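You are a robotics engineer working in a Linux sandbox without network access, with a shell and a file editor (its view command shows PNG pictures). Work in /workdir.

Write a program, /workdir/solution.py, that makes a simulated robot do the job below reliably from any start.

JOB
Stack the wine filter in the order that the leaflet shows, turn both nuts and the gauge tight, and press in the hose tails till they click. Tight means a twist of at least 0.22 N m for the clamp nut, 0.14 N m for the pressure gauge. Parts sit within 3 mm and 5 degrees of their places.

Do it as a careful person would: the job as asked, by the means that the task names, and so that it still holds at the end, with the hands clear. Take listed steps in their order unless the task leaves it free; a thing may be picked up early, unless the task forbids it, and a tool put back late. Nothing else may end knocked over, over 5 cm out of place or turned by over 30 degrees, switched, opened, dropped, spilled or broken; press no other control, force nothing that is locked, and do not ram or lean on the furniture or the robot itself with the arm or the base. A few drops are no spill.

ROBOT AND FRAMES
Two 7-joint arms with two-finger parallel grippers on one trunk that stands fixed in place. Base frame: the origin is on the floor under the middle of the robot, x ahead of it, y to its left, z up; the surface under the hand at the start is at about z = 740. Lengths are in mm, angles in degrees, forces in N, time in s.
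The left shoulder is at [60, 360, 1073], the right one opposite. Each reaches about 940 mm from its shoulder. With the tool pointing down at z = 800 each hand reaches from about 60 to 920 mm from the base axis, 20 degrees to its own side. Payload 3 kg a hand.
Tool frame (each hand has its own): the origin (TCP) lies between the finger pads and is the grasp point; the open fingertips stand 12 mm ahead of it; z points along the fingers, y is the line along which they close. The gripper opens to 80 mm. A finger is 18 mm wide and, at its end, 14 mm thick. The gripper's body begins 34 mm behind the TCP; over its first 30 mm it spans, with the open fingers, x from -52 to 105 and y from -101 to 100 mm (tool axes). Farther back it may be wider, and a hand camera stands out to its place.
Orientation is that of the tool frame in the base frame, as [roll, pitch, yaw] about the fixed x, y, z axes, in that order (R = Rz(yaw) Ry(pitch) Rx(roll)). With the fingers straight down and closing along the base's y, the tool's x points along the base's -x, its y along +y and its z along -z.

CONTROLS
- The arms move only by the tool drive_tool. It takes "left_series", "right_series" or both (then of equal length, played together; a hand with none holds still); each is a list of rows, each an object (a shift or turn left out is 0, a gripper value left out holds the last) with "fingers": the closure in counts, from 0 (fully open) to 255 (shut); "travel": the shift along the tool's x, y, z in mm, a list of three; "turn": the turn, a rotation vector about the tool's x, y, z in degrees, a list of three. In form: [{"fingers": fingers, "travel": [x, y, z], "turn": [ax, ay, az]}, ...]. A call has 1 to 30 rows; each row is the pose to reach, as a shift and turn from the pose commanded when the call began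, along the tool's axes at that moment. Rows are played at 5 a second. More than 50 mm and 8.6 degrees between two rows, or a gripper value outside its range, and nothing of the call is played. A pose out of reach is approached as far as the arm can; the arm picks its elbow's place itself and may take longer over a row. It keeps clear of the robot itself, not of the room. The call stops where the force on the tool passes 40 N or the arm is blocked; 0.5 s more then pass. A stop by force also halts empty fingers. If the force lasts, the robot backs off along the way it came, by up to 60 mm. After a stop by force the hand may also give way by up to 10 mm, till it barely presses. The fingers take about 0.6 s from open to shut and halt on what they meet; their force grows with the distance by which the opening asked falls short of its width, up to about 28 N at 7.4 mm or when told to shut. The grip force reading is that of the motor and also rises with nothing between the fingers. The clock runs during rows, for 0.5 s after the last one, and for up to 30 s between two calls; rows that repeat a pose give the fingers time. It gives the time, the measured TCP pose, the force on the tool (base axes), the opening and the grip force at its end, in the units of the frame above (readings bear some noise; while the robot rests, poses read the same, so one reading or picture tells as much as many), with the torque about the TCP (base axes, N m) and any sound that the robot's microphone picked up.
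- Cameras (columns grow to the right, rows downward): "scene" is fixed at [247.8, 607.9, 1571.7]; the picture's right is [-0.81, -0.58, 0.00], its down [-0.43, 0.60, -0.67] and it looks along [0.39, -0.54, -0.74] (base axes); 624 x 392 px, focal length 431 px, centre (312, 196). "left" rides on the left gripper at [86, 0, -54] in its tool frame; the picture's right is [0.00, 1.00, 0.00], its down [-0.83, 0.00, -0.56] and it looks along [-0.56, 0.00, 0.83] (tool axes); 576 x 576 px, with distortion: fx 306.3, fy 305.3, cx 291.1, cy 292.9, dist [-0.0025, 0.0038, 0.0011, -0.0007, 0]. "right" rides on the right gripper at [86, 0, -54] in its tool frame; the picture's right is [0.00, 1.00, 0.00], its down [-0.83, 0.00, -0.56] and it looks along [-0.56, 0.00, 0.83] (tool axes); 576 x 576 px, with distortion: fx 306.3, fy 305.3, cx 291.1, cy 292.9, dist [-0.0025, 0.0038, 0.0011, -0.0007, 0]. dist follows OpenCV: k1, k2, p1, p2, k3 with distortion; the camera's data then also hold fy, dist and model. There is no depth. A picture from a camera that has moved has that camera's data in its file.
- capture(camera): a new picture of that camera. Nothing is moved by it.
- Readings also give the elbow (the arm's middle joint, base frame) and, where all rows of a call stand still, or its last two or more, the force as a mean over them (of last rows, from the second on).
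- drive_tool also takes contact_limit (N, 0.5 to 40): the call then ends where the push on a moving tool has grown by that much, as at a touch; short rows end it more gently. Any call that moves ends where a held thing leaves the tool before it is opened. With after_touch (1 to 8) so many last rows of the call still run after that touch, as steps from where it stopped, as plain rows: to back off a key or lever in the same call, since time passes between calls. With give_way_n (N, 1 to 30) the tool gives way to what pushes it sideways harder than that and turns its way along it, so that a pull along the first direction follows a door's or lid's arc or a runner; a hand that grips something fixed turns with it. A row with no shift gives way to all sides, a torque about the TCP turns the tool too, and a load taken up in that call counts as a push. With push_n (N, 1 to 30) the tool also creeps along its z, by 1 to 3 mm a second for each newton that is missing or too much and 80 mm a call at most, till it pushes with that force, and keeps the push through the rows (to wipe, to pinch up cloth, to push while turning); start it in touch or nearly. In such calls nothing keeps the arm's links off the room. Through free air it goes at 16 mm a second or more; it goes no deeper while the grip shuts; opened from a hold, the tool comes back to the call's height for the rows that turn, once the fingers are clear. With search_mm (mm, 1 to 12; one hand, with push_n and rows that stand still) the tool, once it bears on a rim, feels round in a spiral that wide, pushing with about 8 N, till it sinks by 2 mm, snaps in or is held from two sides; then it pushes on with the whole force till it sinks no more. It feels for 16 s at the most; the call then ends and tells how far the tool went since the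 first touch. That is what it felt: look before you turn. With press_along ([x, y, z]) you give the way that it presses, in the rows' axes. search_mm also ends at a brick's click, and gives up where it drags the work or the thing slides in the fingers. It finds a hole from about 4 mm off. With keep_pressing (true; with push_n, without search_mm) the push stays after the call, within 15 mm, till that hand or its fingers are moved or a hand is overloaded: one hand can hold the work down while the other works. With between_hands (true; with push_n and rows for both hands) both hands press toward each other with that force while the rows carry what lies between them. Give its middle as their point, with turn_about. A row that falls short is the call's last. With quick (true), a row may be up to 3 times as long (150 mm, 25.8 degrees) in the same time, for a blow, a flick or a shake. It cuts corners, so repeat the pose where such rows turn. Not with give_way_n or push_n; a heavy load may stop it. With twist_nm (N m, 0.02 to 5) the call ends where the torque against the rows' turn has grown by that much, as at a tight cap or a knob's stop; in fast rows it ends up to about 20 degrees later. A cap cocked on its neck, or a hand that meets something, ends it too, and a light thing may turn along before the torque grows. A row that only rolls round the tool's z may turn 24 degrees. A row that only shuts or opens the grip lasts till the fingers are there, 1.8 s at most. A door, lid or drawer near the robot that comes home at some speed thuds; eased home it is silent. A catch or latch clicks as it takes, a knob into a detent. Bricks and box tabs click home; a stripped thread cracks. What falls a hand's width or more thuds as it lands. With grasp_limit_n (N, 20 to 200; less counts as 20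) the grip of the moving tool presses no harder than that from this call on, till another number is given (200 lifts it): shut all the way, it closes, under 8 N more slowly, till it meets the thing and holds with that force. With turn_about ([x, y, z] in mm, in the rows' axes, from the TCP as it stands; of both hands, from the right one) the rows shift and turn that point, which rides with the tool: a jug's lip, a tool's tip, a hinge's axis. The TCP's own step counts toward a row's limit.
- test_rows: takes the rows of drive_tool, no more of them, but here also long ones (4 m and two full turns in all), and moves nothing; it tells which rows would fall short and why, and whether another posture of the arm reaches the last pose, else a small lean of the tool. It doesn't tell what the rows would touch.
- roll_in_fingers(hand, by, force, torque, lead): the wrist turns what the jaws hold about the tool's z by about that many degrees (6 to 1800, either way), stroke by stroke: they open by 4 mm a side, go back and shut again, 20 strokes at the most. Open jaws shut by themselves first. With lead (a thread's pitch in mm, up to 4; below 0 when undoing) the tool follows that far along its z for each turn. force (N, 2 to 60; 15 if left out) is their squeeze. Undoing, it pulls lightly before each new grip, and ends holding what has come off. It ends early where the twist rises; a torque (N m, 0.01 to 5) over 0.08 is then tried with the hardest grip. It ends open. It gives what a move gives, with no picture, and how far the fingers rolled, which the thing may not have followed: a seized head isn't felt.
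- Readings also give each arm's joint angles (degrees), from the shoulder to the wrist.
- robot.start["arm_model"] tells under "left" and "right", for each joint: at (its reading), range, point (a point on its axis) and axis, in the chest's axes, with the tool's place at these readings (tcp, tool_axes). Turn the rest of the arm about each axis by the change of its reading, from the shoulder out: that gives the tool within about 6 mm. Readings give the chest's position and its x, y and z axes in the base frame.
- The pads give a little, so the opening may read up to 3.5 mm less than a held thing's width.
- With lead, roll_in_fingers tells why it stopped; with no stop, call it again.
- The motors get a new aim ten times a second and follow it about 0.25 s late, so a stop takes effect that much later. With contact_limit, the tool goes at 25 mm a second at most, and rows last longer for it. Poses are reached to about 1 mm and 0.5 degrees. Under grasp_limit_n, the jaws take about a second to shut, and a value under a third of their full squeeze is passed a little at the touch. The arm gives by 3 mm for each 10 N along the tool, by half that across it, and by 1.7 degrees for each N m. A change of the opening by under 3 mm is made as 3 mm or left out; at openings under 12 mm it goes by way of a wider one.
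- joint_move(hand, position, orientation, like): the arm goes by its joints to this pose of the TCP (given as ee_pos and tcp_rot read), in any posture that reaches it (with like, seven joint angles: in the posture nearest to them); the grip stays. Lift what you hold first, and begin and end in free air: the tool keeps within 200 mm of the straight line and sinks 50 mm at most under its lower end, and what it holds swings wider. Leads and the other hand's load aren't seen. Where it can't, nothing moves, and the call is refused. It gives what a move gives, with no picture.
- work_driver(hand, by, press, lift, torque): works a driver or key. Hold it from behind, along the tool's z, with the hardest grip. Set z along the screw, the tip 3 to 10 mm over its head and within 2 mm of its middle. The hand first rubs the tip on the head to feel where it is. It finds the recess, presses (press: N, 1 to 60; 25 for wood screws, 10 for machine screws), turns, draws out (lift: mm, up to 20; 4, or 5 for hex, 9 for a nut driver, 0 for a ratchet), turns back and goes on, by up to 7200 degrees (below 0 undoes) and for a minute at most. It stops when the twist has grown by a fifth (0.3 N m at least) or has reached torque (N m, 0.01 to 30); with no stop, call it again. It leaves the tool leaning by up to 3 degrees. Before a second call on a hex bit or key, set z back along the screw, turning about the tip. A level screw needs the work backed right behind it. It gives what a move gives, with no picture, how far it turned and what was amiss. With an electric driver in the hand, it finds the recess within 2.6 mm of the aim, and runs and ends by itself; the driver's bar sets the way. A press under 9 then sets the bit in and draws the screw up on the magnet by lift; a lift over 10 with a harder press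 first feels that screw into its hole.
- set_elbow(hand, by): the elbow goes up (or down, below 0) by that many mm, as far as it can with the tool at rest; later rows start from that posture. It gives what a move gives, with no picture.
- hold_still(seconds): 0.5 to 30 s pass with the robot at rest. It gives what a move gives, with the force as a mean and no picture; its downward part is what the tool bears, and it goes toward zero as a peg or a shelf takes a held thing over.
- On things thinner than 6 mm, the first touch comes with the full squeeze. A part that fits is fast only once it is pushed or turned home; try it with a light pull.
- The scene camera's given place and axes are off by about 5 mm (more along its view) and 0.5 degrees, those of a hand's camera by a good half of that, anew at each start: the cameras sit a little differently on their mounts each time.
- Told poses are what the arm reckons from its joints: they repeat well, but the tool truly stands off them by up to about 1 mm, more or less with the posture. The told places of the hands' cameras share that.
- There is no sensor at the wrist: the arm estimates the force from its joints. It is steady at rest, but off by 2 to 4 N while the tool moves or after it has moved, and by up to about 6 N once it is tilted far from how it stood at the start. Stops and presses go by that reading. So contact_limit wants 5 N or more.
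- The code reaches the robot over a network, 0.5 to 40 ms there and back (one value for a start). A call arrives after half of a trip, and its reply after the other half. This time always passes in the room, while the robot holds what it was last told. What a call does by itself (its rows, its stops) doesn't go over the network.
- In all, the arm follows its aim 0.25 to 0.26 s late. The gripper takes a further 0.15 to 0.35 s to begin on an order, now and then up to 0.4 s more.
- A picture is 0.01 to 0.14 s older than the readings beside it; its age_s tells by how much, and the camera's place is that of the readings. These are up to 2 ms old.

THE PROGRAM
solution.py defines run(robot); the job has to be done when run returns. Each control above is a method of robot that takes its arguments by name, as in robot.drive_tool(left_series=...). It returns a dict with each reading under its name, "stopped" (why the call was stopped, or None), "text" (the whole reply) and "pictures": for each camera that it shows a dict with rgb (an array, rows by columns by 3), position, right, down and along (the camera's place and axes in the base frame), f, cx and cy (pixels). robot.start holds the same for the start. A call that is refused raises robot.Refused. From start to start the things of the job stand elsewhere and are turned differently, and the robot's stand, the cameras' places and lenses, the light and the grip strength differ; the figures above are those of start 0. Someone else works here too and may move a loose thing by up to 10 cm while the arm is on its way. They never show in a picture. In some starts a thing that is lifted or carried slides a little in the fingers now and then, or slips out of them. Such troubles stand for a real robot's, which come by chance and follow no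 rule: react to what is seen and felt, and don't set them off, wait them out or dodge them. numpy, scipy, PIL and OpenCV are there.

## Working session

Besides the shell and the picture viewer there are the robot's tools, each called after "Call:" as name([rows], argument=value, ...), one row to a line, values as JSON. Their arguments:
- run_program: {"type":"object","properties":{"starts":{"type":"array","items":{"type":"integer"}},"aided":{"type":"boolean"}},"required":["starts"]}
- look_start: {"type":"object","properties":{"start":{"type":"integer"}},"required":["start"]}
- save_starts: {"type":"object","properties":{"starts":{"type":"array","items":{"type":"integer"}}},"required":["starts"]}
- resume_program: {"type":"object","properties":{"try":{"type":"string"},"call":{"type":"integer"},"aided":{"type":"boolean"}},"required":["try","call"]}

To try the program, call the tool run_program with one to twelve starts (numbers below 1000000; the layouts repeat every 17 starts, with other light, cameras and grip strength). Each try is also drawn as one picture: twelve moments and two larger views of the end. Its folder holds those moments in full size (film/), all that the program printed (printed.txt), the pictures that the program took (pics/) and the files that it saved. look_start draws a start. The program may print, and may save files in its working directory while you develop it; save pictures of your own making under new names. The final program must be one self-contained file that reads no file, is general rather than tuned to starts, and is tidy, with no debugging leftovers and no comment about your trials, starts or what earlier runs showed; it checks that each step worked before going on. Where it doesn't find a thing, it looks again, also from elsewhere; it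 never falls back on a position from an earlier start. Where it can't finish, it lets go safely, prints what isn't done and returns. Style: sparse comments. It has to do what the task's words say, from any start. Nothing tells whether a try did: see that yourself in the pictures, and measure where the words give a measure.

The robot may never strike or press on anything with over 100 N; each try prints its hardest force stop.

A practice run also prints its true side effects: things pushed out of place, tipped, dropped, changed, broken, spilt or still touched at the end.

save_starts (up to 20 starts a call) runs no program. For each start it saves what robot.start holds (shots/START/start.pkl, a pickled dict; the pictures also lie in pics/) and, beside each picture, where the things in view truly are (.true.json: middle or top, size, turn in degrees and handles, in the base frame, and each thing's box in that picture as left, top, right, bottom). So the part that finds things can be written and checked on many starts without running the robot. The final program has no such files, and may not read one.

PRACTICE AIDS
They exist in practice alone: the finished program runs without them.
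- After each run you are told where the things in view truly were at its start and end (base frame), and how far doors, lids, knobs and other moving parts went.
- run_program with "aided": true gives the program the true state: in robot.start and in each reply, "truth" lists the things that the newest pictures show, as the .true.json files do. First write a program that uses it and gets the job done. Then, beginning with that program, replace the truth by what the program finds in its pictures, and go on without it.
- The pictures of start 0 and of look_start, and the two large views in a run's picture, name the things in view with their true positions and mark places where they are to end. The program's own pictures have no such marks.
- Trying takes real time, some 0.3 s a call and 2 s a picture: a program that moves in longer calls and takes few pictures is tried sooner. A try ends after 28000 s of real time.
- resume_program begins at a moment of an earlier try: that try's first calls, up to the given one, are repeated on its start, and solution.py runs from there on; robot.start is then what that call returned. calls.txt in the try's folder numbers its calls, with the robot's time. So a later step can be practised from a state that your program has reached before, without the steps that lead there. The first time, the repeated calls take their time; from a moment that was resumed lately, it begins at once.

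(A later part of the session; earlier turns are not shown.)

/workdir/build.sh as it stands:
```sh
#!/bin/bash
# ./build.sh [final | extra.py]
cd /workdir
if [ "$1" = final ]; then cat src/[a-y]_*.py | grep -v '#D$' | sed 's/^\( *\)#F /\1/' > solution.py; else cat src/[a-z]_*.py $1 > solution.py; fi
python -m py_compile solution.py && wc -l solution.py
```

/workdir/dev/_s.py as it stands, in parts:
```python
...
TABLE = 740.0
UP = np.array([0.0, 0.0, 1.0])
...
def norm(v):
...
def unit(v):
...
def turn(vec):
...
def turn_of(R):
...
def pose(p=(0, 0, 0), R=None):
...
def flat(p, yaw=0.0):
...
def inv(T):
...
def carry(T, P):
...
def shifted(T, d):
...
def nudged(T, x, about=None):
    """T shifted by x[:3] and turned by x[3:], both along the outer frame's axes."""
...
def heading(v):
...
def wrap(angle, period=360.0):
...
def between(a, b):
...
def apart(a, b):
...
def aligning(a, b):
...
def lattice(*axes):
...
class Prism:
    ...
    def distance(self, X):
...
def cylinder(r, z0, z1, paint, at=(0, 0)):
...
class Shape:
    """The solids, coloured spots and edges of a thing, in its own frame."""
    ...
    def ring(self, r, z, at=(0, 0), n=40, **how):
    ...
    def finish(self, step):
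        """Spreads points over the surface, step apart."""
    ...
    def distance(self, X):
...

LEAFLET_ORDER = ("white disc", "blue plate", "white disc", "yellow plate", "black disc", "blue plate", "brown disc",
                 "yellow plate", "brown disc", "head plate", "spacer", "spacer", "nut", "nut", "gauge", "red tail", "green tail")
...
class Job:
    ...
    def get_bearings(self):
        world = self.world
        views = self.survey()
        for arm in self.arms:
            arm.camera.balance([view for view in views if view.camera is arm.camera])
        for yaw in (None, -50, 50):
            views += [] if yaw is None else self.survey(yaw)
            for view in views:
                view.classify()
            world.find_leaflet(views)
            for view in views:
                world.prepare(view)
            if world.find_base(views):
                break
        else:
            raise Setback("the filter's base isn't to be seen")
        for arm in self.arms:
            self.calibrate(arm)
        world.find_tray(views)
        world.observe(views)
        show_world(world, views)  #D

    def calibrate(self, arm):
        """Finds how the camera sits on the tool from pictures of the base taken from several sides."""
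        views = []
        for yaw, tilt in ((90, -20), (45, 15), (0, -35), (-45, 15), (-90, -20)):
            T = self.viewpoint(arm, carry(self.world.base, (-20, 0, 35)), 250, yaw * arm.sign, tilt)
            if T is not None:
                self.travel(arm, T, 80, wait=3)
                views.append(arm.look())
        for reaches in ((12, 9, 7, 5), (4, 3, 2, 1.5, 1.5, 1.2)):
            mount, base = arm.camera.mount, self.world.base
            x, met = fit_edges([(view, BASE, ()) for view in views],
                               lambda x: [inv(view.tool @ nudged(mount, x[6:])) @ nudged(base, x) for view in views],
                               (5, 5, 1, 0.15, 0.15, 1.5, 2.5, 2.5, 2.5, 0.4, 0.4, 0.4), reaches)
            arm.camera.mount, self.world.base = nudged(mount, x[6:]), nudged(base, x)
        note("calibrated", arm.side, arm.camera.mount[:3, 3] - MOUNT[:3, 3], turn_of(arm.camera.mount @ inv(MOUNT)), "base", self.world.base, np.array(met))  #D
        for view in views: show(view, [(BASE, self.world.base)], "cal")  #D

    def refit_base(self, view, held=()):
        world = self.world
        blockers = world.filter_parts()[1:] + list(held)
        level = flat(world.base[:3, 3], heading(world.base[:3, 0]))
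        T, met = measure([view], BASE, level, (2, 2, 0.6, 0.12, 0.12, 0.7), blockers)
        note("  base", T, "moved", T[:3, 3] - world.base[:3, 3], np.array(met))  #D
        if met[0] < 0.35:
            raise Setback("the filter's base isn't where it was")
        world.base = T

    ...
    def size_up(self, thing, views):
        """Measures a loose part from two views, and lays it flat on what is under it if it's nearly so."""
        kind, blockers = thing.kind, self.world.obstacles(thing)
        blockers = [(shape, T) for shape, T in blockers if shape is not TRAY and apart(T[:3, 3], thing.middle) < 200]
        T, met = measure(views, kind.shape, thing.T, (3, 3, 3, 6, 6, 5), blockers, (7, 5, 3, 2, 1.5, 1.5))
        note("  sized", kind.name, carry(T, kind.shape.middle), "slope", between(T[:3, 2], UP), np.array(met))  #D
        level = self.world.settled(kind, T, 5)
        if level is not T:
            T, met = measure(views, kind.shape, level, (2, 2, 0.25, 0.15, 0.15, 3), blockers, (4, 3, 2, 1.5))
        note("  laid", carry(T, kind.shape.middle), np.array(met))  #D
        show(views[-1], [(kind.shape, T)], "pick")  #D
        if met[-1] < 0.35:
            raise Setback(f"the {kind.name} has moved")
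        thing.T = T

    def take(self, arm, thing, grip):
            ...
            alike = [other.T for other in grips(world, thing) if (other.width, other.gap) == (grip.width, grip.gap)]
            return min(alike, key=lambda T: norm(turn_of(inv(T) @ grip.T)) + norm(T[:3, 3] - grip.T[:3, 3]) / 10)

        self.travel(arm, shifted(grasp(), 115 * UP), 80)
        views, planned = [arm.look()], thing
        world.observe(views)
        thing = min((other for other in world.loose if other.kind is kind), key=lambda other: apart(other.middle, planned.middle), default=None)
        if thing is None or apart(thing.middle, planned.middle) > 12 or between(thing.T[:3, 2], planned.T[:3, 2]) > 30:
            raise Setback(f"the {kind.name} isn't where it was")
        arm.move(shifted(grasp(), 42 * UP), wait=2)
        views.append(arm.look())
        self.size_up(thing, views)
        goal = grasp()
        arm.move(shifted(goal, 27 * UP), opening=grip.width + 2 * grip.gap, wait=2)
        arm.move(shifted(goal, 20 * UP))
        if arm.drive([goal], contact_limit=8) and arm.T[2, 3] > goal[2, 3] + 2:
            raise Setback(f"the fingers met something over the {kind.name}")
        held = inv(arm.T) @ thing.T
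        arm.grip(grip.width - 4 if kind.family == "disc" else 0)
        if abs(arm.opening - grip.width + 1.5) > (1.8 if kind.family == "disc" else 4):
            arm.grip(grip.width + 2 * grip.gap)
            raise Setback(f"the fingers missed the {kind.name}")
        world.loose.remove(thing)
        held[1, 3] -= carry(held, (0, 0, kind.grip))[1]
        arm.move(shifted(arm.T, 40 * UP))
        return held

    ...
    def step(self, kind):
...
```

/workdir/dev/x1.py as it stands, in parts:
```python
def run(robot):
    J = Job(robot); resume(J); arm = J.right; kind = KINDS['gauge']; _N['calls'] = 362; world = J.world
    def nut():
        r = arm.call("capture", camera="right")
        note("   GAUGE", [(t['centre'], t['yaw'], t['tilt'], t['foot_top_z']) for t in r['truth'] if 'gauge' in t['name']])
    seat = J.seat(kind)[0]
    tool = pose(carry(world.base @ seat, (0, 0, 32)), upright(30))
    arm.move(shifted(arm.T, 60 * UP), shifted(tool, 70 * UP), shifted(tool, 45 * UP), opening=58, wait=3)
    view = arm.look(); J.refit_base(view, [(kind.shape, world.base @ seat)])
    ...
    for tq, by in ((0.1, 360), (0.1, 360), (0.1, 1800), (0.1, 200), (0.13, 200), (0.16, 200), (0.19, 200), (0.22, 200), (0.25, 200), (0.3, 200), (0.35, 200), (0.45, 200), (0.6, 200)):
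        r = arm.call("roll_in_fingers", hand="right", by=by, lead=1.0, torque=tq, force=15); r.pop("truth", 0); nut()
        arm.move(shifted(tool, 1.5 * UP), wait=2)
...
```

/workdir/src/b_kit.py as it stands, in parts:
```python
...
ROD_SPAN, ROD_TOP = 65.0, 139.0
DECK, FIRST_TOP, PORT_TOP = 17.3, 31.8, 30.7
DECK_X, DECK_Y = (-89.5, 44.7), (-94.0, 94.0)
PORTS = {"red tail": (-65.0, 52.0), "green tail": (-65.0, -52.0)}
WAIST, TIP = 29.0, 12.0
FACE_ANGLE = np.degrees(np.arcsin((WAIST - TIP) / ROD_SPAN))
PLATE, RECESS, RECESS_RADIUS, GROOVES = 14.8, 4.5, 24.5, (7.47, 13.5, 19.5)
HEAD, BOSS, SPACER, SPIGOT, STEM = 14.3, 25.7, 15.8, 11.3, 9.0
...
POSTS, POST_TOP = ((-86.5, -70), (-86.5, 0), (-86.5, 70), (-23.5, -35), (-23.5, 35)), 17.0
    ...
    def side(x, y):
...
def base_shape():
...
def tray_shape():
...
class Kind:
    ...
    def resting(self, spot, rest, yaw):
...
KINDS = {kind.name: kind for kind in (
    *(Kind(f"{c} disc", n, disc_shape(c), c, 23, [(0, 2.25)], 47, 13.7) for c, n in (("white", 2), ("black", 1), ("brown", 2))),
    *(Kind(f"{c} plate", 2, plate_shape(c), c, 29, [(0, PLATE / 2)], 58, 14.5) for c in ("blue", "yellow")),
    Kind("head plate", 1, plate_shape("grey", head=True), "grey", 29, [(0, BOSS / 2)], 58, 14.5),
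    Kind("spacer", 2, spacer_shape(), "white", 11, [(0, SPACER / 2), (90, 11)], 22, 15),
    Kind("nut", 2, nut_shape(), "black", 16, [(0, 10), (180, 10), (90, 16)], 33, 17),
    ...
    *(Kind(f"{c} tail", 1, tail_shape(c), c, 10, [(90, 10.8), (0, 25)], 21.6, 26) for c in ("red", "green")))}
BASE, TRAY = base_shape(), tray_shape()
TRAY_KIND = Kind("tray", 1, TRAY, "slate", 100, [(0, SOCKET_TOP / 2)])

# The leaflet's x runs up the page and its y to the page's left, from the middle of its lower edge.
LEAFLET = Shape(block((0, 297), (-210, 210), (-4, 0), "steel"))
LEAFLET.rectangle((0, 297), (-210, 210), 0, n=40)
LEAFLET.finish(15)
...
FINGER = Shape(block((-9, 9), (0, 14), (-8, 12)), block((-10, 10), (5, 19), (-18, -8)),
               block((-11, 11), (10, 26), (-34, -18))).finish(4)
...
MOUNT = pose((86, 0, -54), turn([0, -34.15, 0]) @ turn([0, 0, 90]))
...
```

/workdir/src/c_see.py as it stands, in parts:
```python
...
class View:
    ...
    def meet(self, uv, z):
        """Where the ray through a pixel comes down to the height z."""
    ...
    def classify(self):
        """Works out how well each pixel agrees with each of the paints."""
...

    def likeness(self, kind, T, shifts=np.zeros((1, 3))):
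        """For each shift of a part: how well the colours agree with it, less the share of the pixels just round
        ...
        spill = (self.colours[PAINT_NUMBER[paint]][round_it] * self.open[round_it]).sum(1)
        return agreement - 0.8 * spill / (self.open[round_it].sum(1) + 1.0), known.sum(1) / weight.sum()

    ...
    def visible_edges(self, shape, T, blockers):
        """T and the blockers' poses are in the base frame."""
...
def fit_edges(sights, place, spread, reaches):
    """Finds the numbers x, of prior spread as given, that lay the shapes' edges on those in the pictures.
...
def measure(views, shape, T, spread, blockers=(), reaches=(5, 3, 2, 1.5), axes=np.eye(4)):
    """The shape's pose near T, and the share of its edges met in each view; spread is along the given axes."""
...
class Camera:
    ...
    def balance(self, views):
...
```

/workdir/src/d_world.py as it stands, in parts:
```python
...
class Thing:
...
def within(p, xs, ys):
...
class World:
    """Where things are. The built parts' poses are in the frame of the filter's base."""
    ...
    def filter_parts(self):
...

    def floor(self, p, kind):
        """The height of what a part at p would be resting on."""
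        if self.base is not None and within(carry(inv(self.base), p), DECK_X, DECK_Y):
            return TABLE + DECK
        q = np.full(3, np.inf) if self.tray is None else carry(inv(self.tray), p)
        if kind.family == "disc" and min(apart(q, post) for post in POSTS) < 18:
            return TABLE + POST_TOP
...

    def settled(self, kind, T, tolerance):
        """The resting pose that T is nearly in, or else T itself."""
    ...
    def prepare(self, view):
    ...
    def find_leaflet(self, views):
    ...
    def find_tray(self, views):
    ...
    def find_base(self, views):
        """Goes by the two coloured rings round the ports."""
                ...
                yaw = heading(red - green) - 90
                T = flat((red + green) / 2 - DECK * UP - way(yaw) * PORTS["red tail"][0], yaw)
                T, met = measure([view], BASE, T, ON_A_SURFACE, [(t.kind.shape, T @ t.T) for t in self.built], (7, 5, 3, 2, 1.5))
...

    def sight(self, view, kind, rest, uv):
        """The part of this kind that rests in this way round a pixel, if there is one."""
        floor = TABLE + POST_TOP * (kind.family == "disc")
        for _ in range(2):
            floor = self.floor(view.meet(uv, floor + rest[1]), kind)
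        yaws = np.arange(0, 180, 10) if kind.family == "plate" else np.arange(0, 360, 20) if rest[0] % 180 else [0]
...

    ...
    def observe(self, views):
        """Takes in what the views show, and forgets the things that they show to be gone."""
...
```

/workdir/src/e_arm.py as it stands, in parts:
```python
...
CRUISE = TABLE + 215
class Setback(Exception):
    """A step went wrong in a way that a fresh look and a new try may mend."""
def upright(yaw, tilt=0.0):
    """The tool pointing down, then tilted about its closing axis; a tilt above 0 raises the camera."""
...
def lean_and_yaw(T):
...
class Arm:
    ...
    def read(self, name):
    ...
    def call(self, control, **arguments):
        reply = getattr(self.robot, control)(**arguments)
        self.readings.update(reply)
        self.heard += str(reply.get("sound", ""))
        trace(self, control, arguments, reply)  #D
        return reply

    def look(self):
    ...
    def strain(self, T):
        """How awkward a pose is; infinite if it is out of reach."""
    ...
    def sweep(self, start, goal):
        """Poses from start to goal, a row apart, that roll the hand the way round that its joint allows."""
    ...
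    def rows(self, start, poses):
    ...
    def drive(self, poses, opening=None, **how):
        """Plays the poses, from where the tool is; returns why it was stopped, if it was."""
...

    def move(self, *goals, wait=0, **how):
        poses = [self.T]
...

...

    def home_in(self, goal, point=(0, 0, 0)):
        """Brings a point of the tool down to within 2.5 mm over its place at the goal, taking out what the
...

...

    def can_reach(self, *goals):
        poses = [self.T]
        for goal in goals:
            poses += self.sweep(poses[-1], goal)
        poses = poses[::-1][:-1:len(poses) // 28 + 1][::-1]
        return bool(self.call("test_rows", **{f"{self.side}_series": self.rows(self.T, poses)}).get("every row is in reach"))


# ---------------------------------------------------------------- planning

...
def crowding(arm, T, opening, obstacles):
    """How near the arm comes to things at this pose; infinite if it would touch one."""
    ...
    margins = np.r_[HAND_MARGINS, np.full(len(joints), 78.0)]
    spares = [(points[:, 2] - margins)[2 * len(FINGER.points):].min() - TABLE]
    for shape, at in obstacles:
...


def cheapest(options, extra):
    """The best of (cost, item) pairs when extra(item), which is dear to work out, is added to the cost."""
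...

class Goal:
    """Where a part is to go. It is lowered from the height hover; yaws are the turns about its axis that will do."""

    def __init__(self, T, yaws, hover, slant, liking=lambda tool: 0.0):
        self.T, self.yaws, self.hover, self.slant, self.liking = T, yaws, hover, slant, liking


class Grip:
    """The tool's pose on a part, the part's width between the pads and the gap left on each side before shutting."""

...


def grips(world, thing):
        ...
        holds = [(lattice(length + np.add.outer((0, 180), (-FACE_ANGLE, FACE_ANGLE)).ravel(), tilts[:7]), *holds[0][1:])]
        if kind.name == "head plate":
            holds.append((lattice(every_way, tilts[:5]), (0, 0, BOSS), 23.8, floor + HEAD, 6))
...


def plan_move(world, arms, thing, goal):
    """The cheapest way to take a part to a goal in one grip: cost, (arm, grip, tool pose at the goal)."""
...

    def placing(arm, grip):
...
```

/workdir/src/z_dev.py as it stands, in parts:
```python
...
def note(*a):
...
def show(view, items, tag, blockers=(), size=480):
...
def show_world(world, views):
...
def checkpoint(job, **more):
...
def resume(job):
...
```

View /workdir/view/a.png

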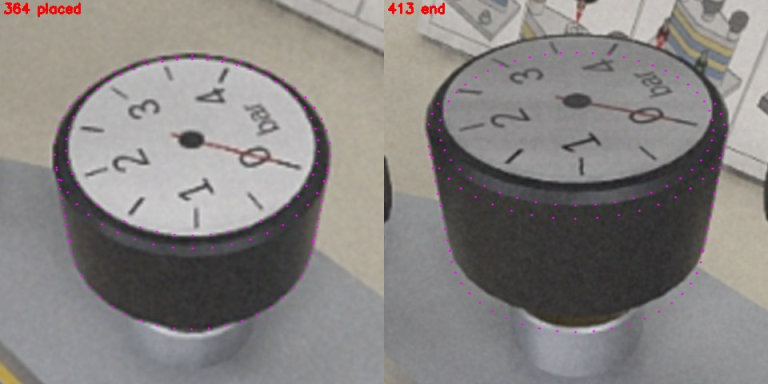

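```bash
cd /workdir && python - <<'E'
s=open('src/e_arm.py').read()
s=s.replace('''self.heard += str(reply.get("sound", ""))''','''self.heard += str(reply.get("heard", ""))''')
s=s.replace('''        reply = getattr(self.robot, control)(**arguments)
''','''        try:
            reply = getattr(self.robot, control)(**arguments)
        except self.robot.Refused as refusal:
            raise Setback(f"{control} was refused: {refusal}")
''')
i=s.index('    def move(self'); j=s.index('    def home_in(')
s=s[:i]+'''    def path(self, *goals):
        poses = [self.T]
        for goal in goals:
            poses += self.sweep(poses[-1], goal)
        return poses[1:]

    def is_at(self, goal):
        miss = inv(goal) @ self.T
        return norm(miss[:3, 3]) < 6 and norm(turn_of(miss)) < 3

    def move(self, *goals, wait=0, **how):
        stopped = self.drive(self.path(*goals) + [goals[-1]] * wait, **how)
        if stopped:
            raise Setback(f"the {self.side} arm was stopped: {stopped}")

    def shift(self, d, wait=0):
        self.move(shifted(self.T, d), wait=wait)

    def lower(self, depth, limit, slow_first=0.0, slow_last=6.0):
        """Goes down till it touches, slowly at both ends of the way; returns why it was stopped, if it was."""
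        depths = [0.0]
        while depths[-1] < depth:
            spare = depth - slow_last - depths[-1] if depths[-1] >= slow_first else 0
            depths.append(min(depths[-1] + np.clip(spare, 1.6, 40), depth))
        return self.drive([shifted(self.T, -d * UP) for d in depths[1:]], contact_limit=limit)

'''+s[j:]
i=s.index('    def can_reach('); j=s.index('# ---------------------------------------------------------------- planning')
s=s[:i]+'''    def can_reach(self, *goals):
        poses = self.path(*goals)
        poses = poses[::-(len(poses) // 30 + 1)][::-1]
        return bool(self.call("test_rows", **{f"{self.side}_series": self.rows(self.T, poses)}).get("every row is in reach"))


'''+s[j:]
s=s.replace("[(points[:, 2] - margins)[2 * len(FINGER.points):].min() - TABLE]","[(points[:, 2] - margins)[2 * len(FINGER.points):].min() - TABLE]")
i=s.index('class Goal:'); j=s.index('class Grip:')
s=s[:i]+'''class Goal:
    """Where a part is to be let go: its pose, the height over that from which it is lowered, the turns about its
    axis that will do, and how far the tool may slant."""

    def __init__(self, T, hover, yaws, slant):
        self.T, self.hover, self.yaws, self.slant = T, hover, yaws, slant


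'''+s[j:]
i=s.index('def plan_move(')
s=s[:i]+'''def placing(arm, held, width, goal, obstacles):
    """The cost and the tool's pose of the best way to bring a part that is held like this to a goal."""
    if len(goal.yaws) > 2:
        held = held @ flat((0, 0, 0), heading(held[1, :2]) - 90)
    options = []
    for yaw in goal.yaws:
        T = goal.T @ flat((0, 0, 0), yaw) @ inv(held)
        slant, tips = between(T[:3, 2], -UP), carry(T, lattice((-9, 9), (-width / 2 - 14, width / 2 + 14), [12]))
        if slant <= goal.slant and tips[:, 2].min() > TABLE:
            outlook = 2 + 2 * T[0, 0] + 25 * max(-T[2, 0] - 0.3, 0)
            options.append((arm.strain(T) + arm.strain(shifted(T, goal.hover * UP)) / 2 + slant / 8 + outlook, T))
    return cheapest(options, lambda T: max(crowding(arm, shifted(T, z * UP), width + 8, obstacles) for z in (0, 16)))


def plan_move(world, arms, thing, goal, obstacles, shunned=()):
    """The cheapest way to take a part to a goal in one grip: cost, (arm, grip, tool pose at the goal)."""
    placings = {}

    def placed(arm, grip):
        held = inv(grip.T) @ thing.T
        key = (arm, *np.round(held[:3, [2] if len(goal.yaws) > 2 else [0, 2]].ravel() * 12), *np.round(held[:3, 3] / 2))
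        if key not in placings:
            placings[key] = placing(arm, held, grip.width, goal, obstacles)
        return placings[key]

    def rest_of_cost(item):
        arm, grip = item
        cost = crowding(arm, grip.T, grip.width + 2 * grip.gap, obstacles)
        cost += 25 * sum(other is arm and norm(turn_of(inv(T) @ grip.T)) < 20 for other, T in shunned)
        return cost if cost == np.inf else cost + placed(arm, grip)[0]

    options = [(grip.cost + arm.strain(grip.T), (arm, grip)) for grip in grips(world, thing) for arm in arms]
    cost, item = cheapest(options, rest_of_cost)
    return (cost, None) if item is None else (cost, (*item, placed(*item)[1]))
'''
open('src/e_arm.py','w').write(s)

s=open('src/b_kit.py').read()
s=s.replace("PLATE, RECESS, RECESS_RADIUS, GROOVES = 14.8, 4.5,","PITCH, PLATE, RECESS, RECESS_RADIUS, GROOVES = 15.0, 14.8, 4.5,")
s=s.replace('''BASE, TRAY = base_shape(), tray_shape()
''','''BASE, TRAY = base_shape(), tray_shape()
BARE_RECESS = Shape(cylinder(RECESS_RADIUS, -1, 0, "grey"))
for radius in GROOVES:
    BARE_RECESS.ring(radius, 0.3, n=30, dark=True)
BARE_RECESS.finish(10)
''')
open('src/b_kit.py','w').write(s)

s=open('src/c_see.py').read()
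s=s.replace("def likeness(self, kind, T, shifts=np.zeros((1, 3))):","def likeness(self, kind, T, shifts=np.zeros((1, 3)), spill_weight=0.8):").replace("agreement - 0.8 * spill /","agreement - spill_weight * spill /")
open('src/c_see.py','w').write(s)

s=open('src/d_world.py').read()
s=s.replace('''        if self.base is not None and within(carry(inv(self.base), p), DECK_X, DECK_Y):
            return TABLE + DECK
''','''        if self.base is not None and within(carry(inv(self.base), p), DECK_X, DECK_Y):
            on_stack = p[2] > TABLE + self.level() - RECESS and BASE.solids[1].side(*carry(inv(self.base), p)[:2]) < 0
            return TABLE + (self.level() if on_stack else DECK)
''')
s=s.replace('''    def floor(self, p, kind):''','''    def count(self, family):
        return sum(thing.kind.family == family for thing in self.built)

    def level(self):
        """The height of the stack's top over the table."""
        return FIRST_TOP + PITCH * self.count("plate")

    def room(self, p):
        return min(shape.distance(carry(inv(T), [p + 8 * UP]))[0] for shape, T in self.obstacles())

    def floor(self, p, kind):''')
s=s.replace('''        floor = TABLE + POST_TOP * (kind.family == "disc")
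        for _ in range(2):
''','''        floor = self.floor(view.meet(uv, TABLE + self.level() + rest[1]), kind)
        if floor < TABLE + self.level():
            floor = TABLE + POST_TOP * (kind.family == "disc")
        for _ in range(2):
''')
open('src/d_world.py','w').write(s)
E
cat > src/f_job.py <<'E'
# ---------------------------------------------------------------- the robot at the table

ANY_YAW = np.arange(0, 360, 7.5)
IN_THE_FINGERS = (2.0, 0.4, 1.2, 0.7, 2.5, 1.5)


class Load:
    """A part in the fingers: its pose in the tool's frame and its width between the pads."""

    def __init__(self, arm, kind, held, width):
        self.arm, self.kind, self.held, self.width = arm, kind, held, width

    def tool_for(self, tool, T):
        """The tool pose nearest to the given one that brings the part to the pose T."""
        R = aligning((tool @ self.held)[:3, 2], T[:3, 2]) @ tool[:3, :3]
        if self.kind.family == "plate":
            R = turn(UP * wrap(heading(T[:3, 0]) - heading(R @ self.held[:3, 0]), 180)) @ R
        return pose(T[:3, 3] - R @ self.held[:3, 3], R)


class Worker:
    """Gets about, looks round, takes parts up and sets them down."""

    def __init__(self, robot):
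        readings = dict(robot.start)
        self.arms = self.left, self.right = [Arm(robot, side, readings) for side in ("left", "right")]
        self.world, self.load, self.shunned = World(), None, []

    def route(self, arm, start, goal):
        """Up, across and down."""
        if apart(start[:3, 3], goal[:3, 3]) < 12 and norm(turn_of(inv(start) @ goal)) < 12:
            return [goal]
        routes, obstacles = [], self.world.obstacles()
        for rise, back in ((0, 0), (0, 70), (70, 0), (70, 70), (0, 150), (70, 150)):
            over = [shifted(T, max(CRUISE + rise - T[2, 3], 0) * UP) for T in (start, goal)]
            poses = arm.sweep(*over)
            way_points = [over[0], *[shifted(poses[len(poses) // 2], (-back, 0, 0))] * (back > 0), over[1], goal]
            passed = [T for a, b in zip(way_points, way_points[1:-1]) for T in arm.sweep(a, b)]
            routes.append((sum(min(crowding(arm, T, 60, obstacles), 100) for T in passed[::2]), way_points))
            if routes[-1][0] < 1:
                break
        return min(routes, key=lambda route: route[0])[1]

    def park(self, arm):
        if apart(arm.T[:3, 3], arm.rest[:3, 3]) > 30:
            arm.move(*self.route(arm, arm.T, arm.rest))

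    def travel(self, arm, goal, opening=None, wait=2):
        self.park(self.arms[arm is self.left])
        arm.move(*self.route(arm, arm.T, goal), opening=opening, wait=wait)
        if not arm.is_at(goal):
            self.shunned.append((arm, goal))
            raise Setback(f"the {arm.side} arm fell short")

    def viewpoint(self, arm, point, distance, yaw, tilt):
        """The cost and the pose of a view, with about this yaw and tilt, that has a point well in the picture."""
        options = []
        for more_yaw, more_tilt, farther in lattice(np.arange(-180, 180, 15), (0, -15, -30, 15), (0, 60)):
            R = upright(yaw + more_yaw, tilt + more_tilt)
            T = pose(point - R @ carry(MOUNT, unit(np.array([0, -0.15, 1])) * (distance + farther)), R)
            options.append((arm.strain(T) + abs(more_yaw) / 6 + abs(more_tilt) / 3 + farther / 8, T))
        obstacles = self.world.obstacles()
        return cheapest(options, lambda T: crowding(arm, shifted(T, -20 * UP), 80, obstacles))

    def look_at(self, point, distance, yaw, tilt):
        options = [(*self.viewpoint(arm, point, distance, yaw, tilt), arm) for arm in self.arms]
        _, T, arm = min(options, key=lambda option: option[0] + apart(option[2].T[:3, 3], point) / 60)
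        if T is None:
            raise Setback("there is no place to look from")
        self.travel(arm, T, 80, wait=3)
        return arm.look()

    def survey(self, yaw=0.0, spots=((490, 440), (750, 440), (730, 150), (490, 140))):
        views = []
        for arm in (self.right, self.left):
            for x, y in spots:
                T = pose((x, y * arm.sign + 30 * (1 + arm.sign), 1060), upright(yaw * arm.sign, 12 * (x < 600)))
                self.park(self.arms[arm is self.left])
                arm.move(*self.route(arm, arm.T, T), opening=80, wait=2)
                views.append(arm.look())
            spots = spots[::-1]
        return views

    def get_bearings(self):
        world = self.world
        views = self.survey()
        for arm in self.arms:
            arm.camera.balance([view for view in views if view.camera is arm.camera])
        for yaw in (None, -50, 50):
            views += [] if yaw is None else self.survey(yaw)
            for view in views:
                view.classify()
            world.find_leaflet(views)
            if world.find_base(views):
                break
        else:
            raise Setback("the filter's base isn't to be seen")
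        for arm in self.arms:
            self.calibrate(arm)
        world.find_tray(views)
        world.observe(views)
        show_world(world, views)  #D

    def calibrate(self, arm):
        """Finds how the camera sits on the tool from pictures of the base taken from several sides."""
        views, point = [], carry(self.world.base, (-20, 0, 35))
        for yaw, tilt in ((90, -20), (45, 15), (0, -35), (-45, 15), (-90, -20)):
            T = self.viewpoint(arm, point, 250, heading(point - arm.shoulder) + yaw * arm.sign, tilt)[1]
            if T is not None:
                self.park(self.arms[arm is self.left])
                arm.move(*self.route(arm, arm.T, T), wait=3)
                views.append(arm.look())
        for reaches in ((12, 9, 7, 5), (4, 3, 2, 1.5, 1.5, 1.2)):
            mount, base = arm.camera.mount, self.world.base
            x, met = fit_edges([(view, BASE, ()) for view in views],
                               lambda x: [inv(view.tool @ nudged(mount, x[6:])) @ nudged(base, x) for view in views],
                               (5, 5, 1, 0.15, 0.15, 1.5, 2.5, 2.5, 2.5, 0.4, 0.4, 0.4), reaches)
            arm.camera.mount, self.world.base = nudged(mount, x[6:]), nudged(base, x)
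        note("calibrated", arm.side, arm.camera.mount[:3, 3] - MOUNT[:3, 3], turn_of(arm.camera.mount @ inv(MOUNT)), "base", self.world.base, np.array(met))  #D
        for view in views: show(view, [(BASE, self.world.base)], "cal")  #D
        if min(met) < 0.4:
            arm.camera.mount = MOUNT
            raise Setback("the filter's base moved while it was being measured")

    def refit_base(self, view, blockers):
        """Measures the base again, by itself and its top plate, if the view shows enough of them."""
        world = self.world
        parts = [Thing(KINDS["head plate"], np.eye(4))][:0] + [thing for thing in world.built if thing.kind.family == "plate"][-1:]
        shapes = [(BASE, np.eye(4))] + [(thing.kind.shape, thing.T) for thing in parts]
        for again in (False, True):
            start, camera = flat(world.base[:3, 3], heading(world.base[:3, 0])), inv(view.T)
            sights = [(view, shape, [other for other in world.filter_parts()[1:] if other[0] is not shape or other[1][2, 3] < -1] + blockers)
                      for shape, _ in shapes]
            in_sight = view.visible_edges(BASE, start, sights[0][2])[:, 6].sum()
            x, met = fit_edges(sights[:1], lambda x: [camera @ nudged(start, x)], (2, 2, 0.6, 0.12, 0.12, 0.7), (7, 5, 3, 2, 1.5, 1.5))
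            note("  base", nudged(start, x), "moved", x[:3], np.array(met), in_sight)  #D
            if in_sight < 50:
                return
            if met[0] > 0.4:
                world.base = nudged(start, x)
                return
            if again or not world.find_base([view]):
                raise Setback("the filter's base isn't where it was")

    def seek(self, kind, near):
        """Looks for a part near where it was last, and then all over the table."""
        world = self.world
        point = np.r_[near[:2], TABLE]
        searches = [lambda: [self.look_at(point, 330, yaw, 15) for yaw in (-50, 50)],
                    self.survey, lambda: self.survey(-50), lambda: self.survey(50),
                    lambda: self.survey(0, ((330, 130), (300, 420), (420, 720), (680, 700)))]
        for search in searches:
            if any(thing.kind is kind for thing in world.loose):
                return
            views = search()
            for view in views:
                world.prepare(view)
            world.find_tray(views)
            world.observe(views)
            show_world(world, views)  #D
        if not any(thing.kind is kind for thing in world.loose):
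            raise Setback(f"the {kind.name} isn't to be seen")

    def size_up(self, thing, views):
        """Measures a loose part from two views, and lays it flat on what is under it if it's nearly so."""
        kind = thing.kind
        blockers = [(shape, T) for shape, T in self.world.obstacles(thing) if shape is not TRAY and apart(T[:3, 3], thing.middle) < 200]
        T, met = measure(views, kind.shape, thing.T, (3, 3, 3, 6, 6, 5), blockers, (7, 5, 3, 2, 1.5, 1.5))
        note("  sized", kind.name, carry(T, kind.shape.middle), "slope", between(T[:3, 2], UP), np.array(met))  #D
        level = self.world.settled(kind, T, 5)
        if level is not T:
            T, met = measure(views, kind.shape, level, (2, 2, 0.25, 0.15, 0.15, 3), blockers, (4, 3, 2, 1.5))
        note("  laid", carry(T, kind.shape.middle), np.array(met))  #D
        show(views[-1], [(kind.shape, T)], "pick")  #D
        thing.T = T
        return met[-1] > 0.35

    def take(self, arm, thing, grip):
        """Grips a part and lifts it."""
        world, kind, opening = self.world, thing.kind, grip.width + 2 * grip.gap

        def grasp():
            alike = [other.T for other in grips(world, thing) if (other.width, other.gap) == (grip.width, grip.gap)]
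            return min(alike, key=lambda T: norm(turn_of(inv(T) @ grip.T)) + norm(T[:3, 3] - grip.T[:3, 3]) / 10)

        self.travel(arm, shifted(grip.T, 115 * UP), opening)
        views, planned = [arm.look()], thing
        world.observe(views)
        thing = min(world.loose + [Thing(kind, pose())], key=lambda t: apart(t.middle, planned.middle) + 99 * (t.kind is not kind))
        if apart(thing.middle, planned.middle) > 12 or between(thing.T[:3, 2], planned.T[:3, 2]) > 30:
            raise Setback(f"the {kind.name} isn't where it was")
        if crowding(arm, grasp(), opening - 4, world.obstacles(thing)) == np.inf:
            self.shunned.append((arm, grip.T))
            raise Setback(f"something is in the way of the {kind.name}")
        arm.move(shifted(grasp(), 42 * UP), wait=2)
        views.append(arm.look())
        there, goal = self.size_up(thing, views), grasp()
        world.loose.remove(thing)
        if not there:
            raise Setback(f"the {kind.name} has moved")
        arm.move(shifted(goal, 24 * UP), wait=1)
        if grip.gap < 7 or kind.family == "disc":
            arm.shift((goal[:3, 3] - arm.T[:3, 3]) * (0.7, 0.7, 0.2), wait=1)
        if arm.lower(arm.T[2, 3] - goal[2, 3], 8, slow_last=3) and arm.T[2, 3] > goal[2, 3] + 2.5:
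            self.shunned.append((arm, grip.T))
            raise Setback(f"the fingers met something over the {kind.name}")
        held = inv(arm.T) @ thing.T
        held[1, 3] -= carry(held, (0, 0, kind.grip))[1]
        arm.grip(grip.width - 4 if kind.family == "disc" else 0)
        if abs(arm.opening - grip.width + 1) > (1.8 if kind.family == "disc" else 3.5):
            arm.grip(opening)
            raise Setback(f"the fingers missed the {kind.name}")
        self.load = Load(arm, kind, held, grip.width)

    def check_load(self, view):
        """Measures the part in the fingers, where it may have slid."""
        load, fits = self.load, []
        slides = sorted(lattice((0, -4, 4), (0, 4, 8), (0, -9, 9, -18, 18)), key=lambda slide: norm(slide * (1, 1, 0.5)))
        for along, down, tip in slides:
            start = view.tool @ nudged(load.held, np.array([along, 0, down, 0, tip, 0]), np.zeros(3))
            T, met = measure([view], load.kind.shape, start, IN_THE_FINGERS, (), (8, 6, 4, 3, 2, 1.5), view.tool)
            fits.append((met[0] - 0.05 * bool(fits), len(fits), inv(view.tool) @ T))
            if max(fits)[0] > (0.4 if load.kind.family == "tail" else 0.55):
                break
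        met, number, held = max(fits)
        note("  in hand", held[:3, 3] - load.held[:3, 3], turn_of(held @ inv(load.held)), met, number, len(fits))  #D
        show(view, [(load.kind.shape, view.tool @ held), (BASE, self.world.base)], "hover", self.world.filter_parts()[1:])  #D
        if met < 0.3:
            raise Setback(f"the {load.kind.name} isn't in the fingers as it should be")
        load.held = held

    def let_go(self):
        load, self.load = self.load, None
        load.arm.grip(load.width + 8)

    def stopovers(self, kind):
        """Resting poses at the freest spot in front of the robot."""
        spots = lattice(np.arange(400, 601, 40), np.arange(-360, 361, 40), [TABLE])
        spot = max(spots, key=lambda p: min(self.world.room(p), 110) - 0.12 * apart(p, (480, 0)))
        return [kind.resting(spot, rest, yaw) for rest in kind.rests if rest[0] < 180
                for yaw in (range(0, 180, 30) if kind.family == "plate" else range(0, 360, 45) if rest[0] else [0])]

    @staticmethod
    def table_goal(kind, T):
        return Goal(T, 30, (0, 180) if kind.family == "plate" else ANY_YAW, 62)

    def set_down(self, tool, T):
        """Lays the part that is held on the table."""
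        load = self.load
        self.travel(load.arm, shifted(tool, 35 * UP), wait=3)
        try:
            self.check_load(load.arm.look())
            tool = load.tool_for(tool, T)
            load.arm.move(shifted(tool, 12 * UP), wait=1)
        finally:
            load.arm.lower(load.arm.T[2, 3] - tool[2, 3] + 3, 7, slow_last=9)
            self.let_go()
            self.world.loose.append(Thing(load.kind, T, 0.5))
            load.arm.shift(50 * UP)

    def put_aside(self):
        load, obstacles = self.load, self.world.obstacles()
        options = [(*placing(load.arm, load.held, load.width, self.table_goal(load.kind, T), obstacles), T)
                   for T in self.stopovers(load.kind)]
        _, tool, T = min(options, key=lambda option: option[0])
        self.set_down(pose(T[:3, 3] + 20 * UP, load.arm.T[:3, :3]) if tool is None else tool, T)


# ---------------------------------------------------------------- the job

LEAFLET_ORDER = ("white disc", "blue plate", "white disc", "yellow plate", "black disc", "blue plate", "brown disc",
                 "yellow plate", "brown disc", "head plate", "spacer", "spacer", "nut", "nut", "gauge", "red tail", "green tail")
TWISTS, THREAD_PITCH = {"nut": 0.32, "gauge": 0.24}, 1.3
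SECOND_GUESSES = ((0, 0, 0), (0, 0, 0), (0.9, 0, 0), (-0.9, 0, 0), (0, 0.9, 0), (0, -0.9, 0))


class Seat:
    """The next part's place in the base's frame, and the heights over that at which it first meets the filter and
    to which a light push brings it."""

    def __init__(self, world, kind):
        level, family = world.level(), kind.family
        head, rod = level - PITCH, ROD_SPAN * (1 - 2 * world.count(family))
        place, mouth, self.rest = {
            "disc": ((0, 0, level - RECESS), level, 3.0),
            "plate": ((0, 0, level), ROD_TOP, 0.0),
            "spacer": ((0, rod, head + HEAD), ROD_TOP, 0.0),
            "nut": ((0, rod, head + HEAD + SPACER), ROD_TOP, 7.7),
            "gauge": ((0, 0, head + BOSS - 7.9), head + BOSS, 4.2),
            "tail": ((*PORTS.get(kind.name, (0, 0)), PORT_TOP - SPIGOT), PORT_TOP, 5.0)}[family]
        self.T, self.lead_in = flat(place, 90), mouth - place[2]


class Job(Worker):
    def __init__(self, robot):
        super().__init__(robot)
        self.kind = self.seat = None
        self.last_seen = np.array([550.0, -200.0, TABLE])

    def goal(self):
        family, seat = self.kind.family, self.seat
        yaws, slant = ((0, 180), 21) if family == "plate" else (ANY_YAW, 11 if family == "disc" else 62)
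        rest = {"disc": 4.0, "tail": 2.0}.get(family, seat.rest)
        return Goal(shifted(self.world.base @ seat.T, rest * UP), seat.lead_in - rest + 14, yaws, slant)

    def fetch(self):
        """Takes up the next part, by way of the table if one grip won't do; returns the tool's pose at its goal."""
        world, kind = self.world, self.kind
        for _ in range(5):
            self.seek(kind, self.last_seen)
            goal, things = self.goal(), [thing for thing in world.loose if thing.kind is kind]
            plans = [(*plan_move(world, self.arms, thing, goal, world.obstacles(thing), self.shunned), thing) for thing in things]
            (cost, plan, thing), stopover = min(plans, key=lambda plan: plan[0]), None
            if cost > 45:
                for other in things:
                    obstacles = world.obstacles(other)
                    options = [(10 + plan_move(world, self.arms, Thing(kind, T), goal, obstacles)[0], T) for T in self.stopovers(kind)]
                    for second, T in sorted(options, key=lambda option: option[0]):
                        if second < cost:
                            first, way_there = plan_move(world, self.arms, other, self.table_goal(kind, T), obstacles, self.shunned)
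                            if first + second < cost:
                                cost, plan, thing, stopover = first + second, way_there, other, T
            note("PLAN", kind.name, thing.middle, cost, plan and (plan[0].side, plan[1].T, plan[1].width, plan[1].gap, plan[2]), "stopover", stopover)  #D
            self.last_seen = thing.middle
            if plan is None:
                world.loose.remove(thing)
                raise Setback(f"there is no way to get at the {kind.name}")
            arm, grip, tool = plan
            self.park(self.arms[arm is self.left])
            if not arm.can_reach(*self.route(arm, arm.T, grip.T)):
                self.shunned.append((arm, grip.T))
                continue
            self.take(arm, thing, grip)
            if stopover is None:
                return tool
            self.set_down(tool, stopover)
        raise Setback(f"the arms can't reach the {kind.name}")

    def aim(self, tool):
        """Measures the part in the fingers and the base in one picture; returns the tool's pose at the seat."""
        world, load = self.world, self.load
        view, before = load.arm.look(), world.base
        self.check_load(view)
        self.refit_base(view, [(load.kind.shape, view.tool @ load.held)])
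        tool = load.tool_for(world.base @ inv(before) @ tool, world.base @ self.seat.T)
        goal = self.goal()
        if crowding(load.arm, shifted(load.tool_for(tool, goal.T), 2.5 * UP), load.width, world.obstacles()) == np.inf:
            tool = placing(load.arm, load.held, load.width, goal, world.obstacles())[1]
            if tool is None:
                raise Setback(f"the {load.kind.name} can't be put on in this grip")
        return load.tool_for(tool, world.base @ self.seat.T)

    def insert(self, tool):
        """Lowers the part that is held onto the filter; returns the tool's pose at the seat."""
        load, seat = self.load, self.seat
        arm, family = load.arm, load.kind.family

        def height():
            return arm.T[2, 3] - tool[2, 3]

        self.travel(arm, shifted(tool, (CRUISE - tool[2, 3]) * UP))
        tool = self.aim(tool)
        for guess in SECOND_GUESSES:
            for _ in range(3):
                self.travel(arm, shifted(tool, (seat.lead_in + 14) * UP), wait=3)
                tool = self.aim(tool)
                if norm(turn_of(inv(tool) @ arm.T)) < 6 and apart(tool[:3, 3], arm.T[:3, 3]) < 8:
                    break
            guess = guess + inject(self)  #D
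            arm.home_in(shifted(tool, (seat.lead_in + 2) * UP + guess), load.held[:3, 3])
            note("  over", arm.T[:3, 3] - tool[:3, 3] - seat.lead_in * UP, turn_of(arm.T @ inv(tool)))  #D
            arm.lower(height() - seat.rest + 2.5, 7, slow_first=height() - seat.lead_in + 3)
            note("  down", arm.T[:3, 3] - tool[:3, 3], turn_of(arm.T @ inv(tool)))  #D
            if family == "disc":
                return tool
            if family != "plate" and height() > seat.lead_in - 2.5:
                arm.drive([arm.T] * 2, push_n=8, search_mm=2.5, press_along=(-arm.T[2, :3]).tolist())
                note("  searched", arm.T[:3, 3] - tool[:3, 3], turn_of(arm.T @ inv(tool)))  #D
            if height() > seat.rest + 2:
                arm.lower(height() - seat.rest + 2.5, 13, slow_first=5)
                note("  pushed", arm.T[:3, 3] - tool[:3, 3], turn_of(arm.T @ inv(tool)))  #D
            if height() < max(seat.rest + 2.5, seat.lead_in - 7):
                return tool
        raise Setback(f"the {load.kind.name} won't go on")

    def press(self, arm, depth):
        """Pushes down till a click is heard."""
        arm.heard = ""
        floor = arm.T[2, 3] - depth
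        for limit in (22, 28, 33):
            arm.lower(arm.T[2, 3] - floor + limit / 5, limit, slow_last=99)
            if "snap" in arm.heard or "click" in arm.heard:
                return True
        return False

    def inspect(self, view):
        """The next part's pose over its seat, if the view shows it there."""
        world, kind, seat = self.world, self.kind, self.seat
        self.refit_base(view, [(kind.shape, world.base @ seat.T)])
        view.classify()
        place, blockers, fits = world.base @ seat.T, world.filter_parts()[1:], []
        if kind.family == "disc":
            bare = measure([view], BARE_RECESS, place, (1, 1, 0.5, 0.1, 0.1, 0.1), [], (2.5, 2, 1.5))[1][0]
            note("  bare", bare)  #D
            if bare > 0.4:
                return None
        for z in (0, seat.rest, *np.arange(seat.rest + 4, seat.lead_in, 4)):
            T, met = measure([view], kind.shape, shifted(place, z * UP), (0.7, 0.7, 2, 2, 2, 1), blockers)
            fits.append((met[0] * min(view.likeness(kind, T, spill_weight=0)[0][0] / 0.4, 1), len(fits), T))
            if len(fits) > 1 and max(fits)[0] > 0.5:
                break
        met, _, T = max(fits)
        note("  placed", (inv(place) @ T)[:3, 3], turn_of(inv(place) @ T), np.array([fit[0] for fit in fits]), view.likeness(kind, T, spill_weight=0))  #D
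        show(view, [(kind.shape, T)], "placed")  #D
        return inv(place) @ T if met > 0.33 else None

    def over_seat(self, height, opening):
        """Brings the handier hand, upright, over the next part's seat."""
        point, obstacles = carry(self.world.base @ self.seat.T, (0, 0, height)), self.world.obstacles()
        options = [(arm.strain(T) + 2 * T[0, 0] + apart(arm.T[:3, 3], point) / 150, (arm, T))
                   for arm in self.arms for T in (pose(point, upright(yaw)) for yaw in ANY_YAW)]
        best = cheapest(options, lambda item: crowding(*item, opening, obstacles))[1]
        if best is None:
            raise Setback(f"no hand can get over the {self.kind.name}")
        self.travel(best[0], shifted(best[1], 45 * UP), opening, wait=3)
        return best[0]

    def screw(self):
        """Turns a nut or the gauge down till two tries running have ended at the twist."""
        kind, seat = self.kind, self.seat
        arm = self.over_seat(kind.grip + seat.rest, kind.width + 16)
        found, stops = self.inspect(arm.look()), 0
        if found is None:
            return None
        height = found[2, 3]
        for _ in range(7):
            axis = carry(self.world.base @ seat.T, (0, 0, kind.grip + np.clip(height, 0.5, seat.rest)))
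            arm.home_in(pose(axis, upright(lean_and_yaw(arm.T)[1])))
            reply = arm.call("roll_in_fingers", hand=arm.side, by=150 if stops else 1440, lead=THREAD_PITCH, torque=TWISTS[kind.family])
            height -= THREAD_PITCH * reply["fingers rolled"] / 360
            stops = stops + 1 if "rose to the torque" in (reply["stopped"] or "") else 0
            if stops == 2:
                break
        arm.move(shifted(arm.T, 45 * UP), wait=3)
        found = self.inspect(arm.look())
        if stops < 2:
            raise Setback(f"the {kind.name} doesn't come tight")
        return found

    def fit(self, fresh):
        """One try at putting the next part on and making it fast."""
        world, kind, seat = self.world, self.kind, self.seat
        family, place = kind.family, (world.base @ seat.T)[:3, 3]
        found, clicked = None if fresh else self.inspect(self.look_at(place, 190, 0, 0)), False
        if found is None:
            tool = self.insert(self.fetch())
            arm = self.load.arm
            if family == "tail":
                clicked = self.press(arm, arm.T[2, 3] - tool[2, 3])
            self.let_go()
            arm.move(shifted(arm.T, max(TABLE + ROD_TOP + 35 - arm.T[2, 3], 50) * UP), wait=3)
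            if family not in TWISTS:
                found = self.inspect(arm.look() if between(arm.T[:3, 2], -UP) < 25 else self.look_at(place, 190, 0, -10))
        if family in TWISTS:
            found = self.screw()
        if found is None:
            raise Setback(f"the {kind.name} isn't on the filter")
        if family == "tail" and not clicked:
            raise Setback(f"the {kind.name} hasn't clicked")
        if norm(found[:3, 3]) > 2.8 or between(found[:3, 2], UP) > 4:
            raise Setback(f"the {kind.name} isn't down in its place")
        world.built.append(Thing(kind, seat.T))

    def free_hands(self):
        """Lays aside what is held, and lifts the hands clear."""
        for arm in self.arms:
            if self.load and self.load.arm is arm and arm.opening < self.load.width - 3:
                self.last_seen, self.load = arm.T[:3, 3], None
            if arm.T[2, 3] < CRUISE - 10:
                arm.drive(arm.path(shifted(arm.T, (CRUISE - arm.T[2, 3]) * UP)))
        if self.load:
            self.put_aside()

    def persist(self, step, tries):
        for number in range(tries):
            try:
                self.free_hands()
                return step(number == 0)
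            except Setback as setback:
                print(f"{setback}; {'looking again' if number + 1 < tries else 'giving up'}")
                note("SETBACK", setback)  #D
        raise Setback("too many setbacks")

    def run(self):
        if not resume(self):  #D
            self.persist(lambda fresh: self.get_bearings(), 3)  #D
        #F self.persist(lambda fresh: self.get_bearings(), 3)
        for name in LEAFLET_ORDER[len(self.world.built):]:
            checkpoint(self)  #D
            self.kind, self.shunned = KINDS[name], []
            self.seat = Seat(self.world, self.kind)
            self.persist(self.fit, 8)


def run(robot):
    job = Job(robot)
    try:
        job.run()
    except Setback:
        pass
    except Exception as e:  #D
        import traceback; print(traceback.format_exc()[-700:])  #D
    try:
        job.persist(lambda fresh: [job.park(arm) for arm in job.arms], 3)
    except Setback:
        print("The hands couldn't be parked.")
    left = LEAFLET_ORDER[len(job.world.built):]
    print("Not done: " + ", ".join(left) if left else "The filter is assembled.")


E
cat >> src/z_dev.py <<'E'


def inject(job):
    return np.zeros(3)
E
./build.sh; grep -n "every row" -r runs/*/printed.txt dev/*.py | head -5
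```

```text
1653 solution.py
runs/005_start0/printed.txt:59:[850, -360, 752] {'stopped': None, 'every row is in reach': '', 'pictures': {}} every row is in reach
runs/005_start0/printed.txt:61:[900, -360, 754] {'stopped': None, 'every row is in reach': '', 'pictures': {}} every row is in reach
runs/005_start0/printed.txt:62:[920, -360, 754] {'stopped': None, 'every row is in reach': '', 'pictures': {}} every row is in reach
runs/005_start0/printed.txt:63:[930, -360, 754] {'stopped': None, 'every row is in reach': '', 'pictures': {}} every row is in reach
runs/005_start0/printed.txt:64:[940, -360, 754] {'stopped': None, 'every row is in reach': '', 'pictures': {}} every row is in reach
```

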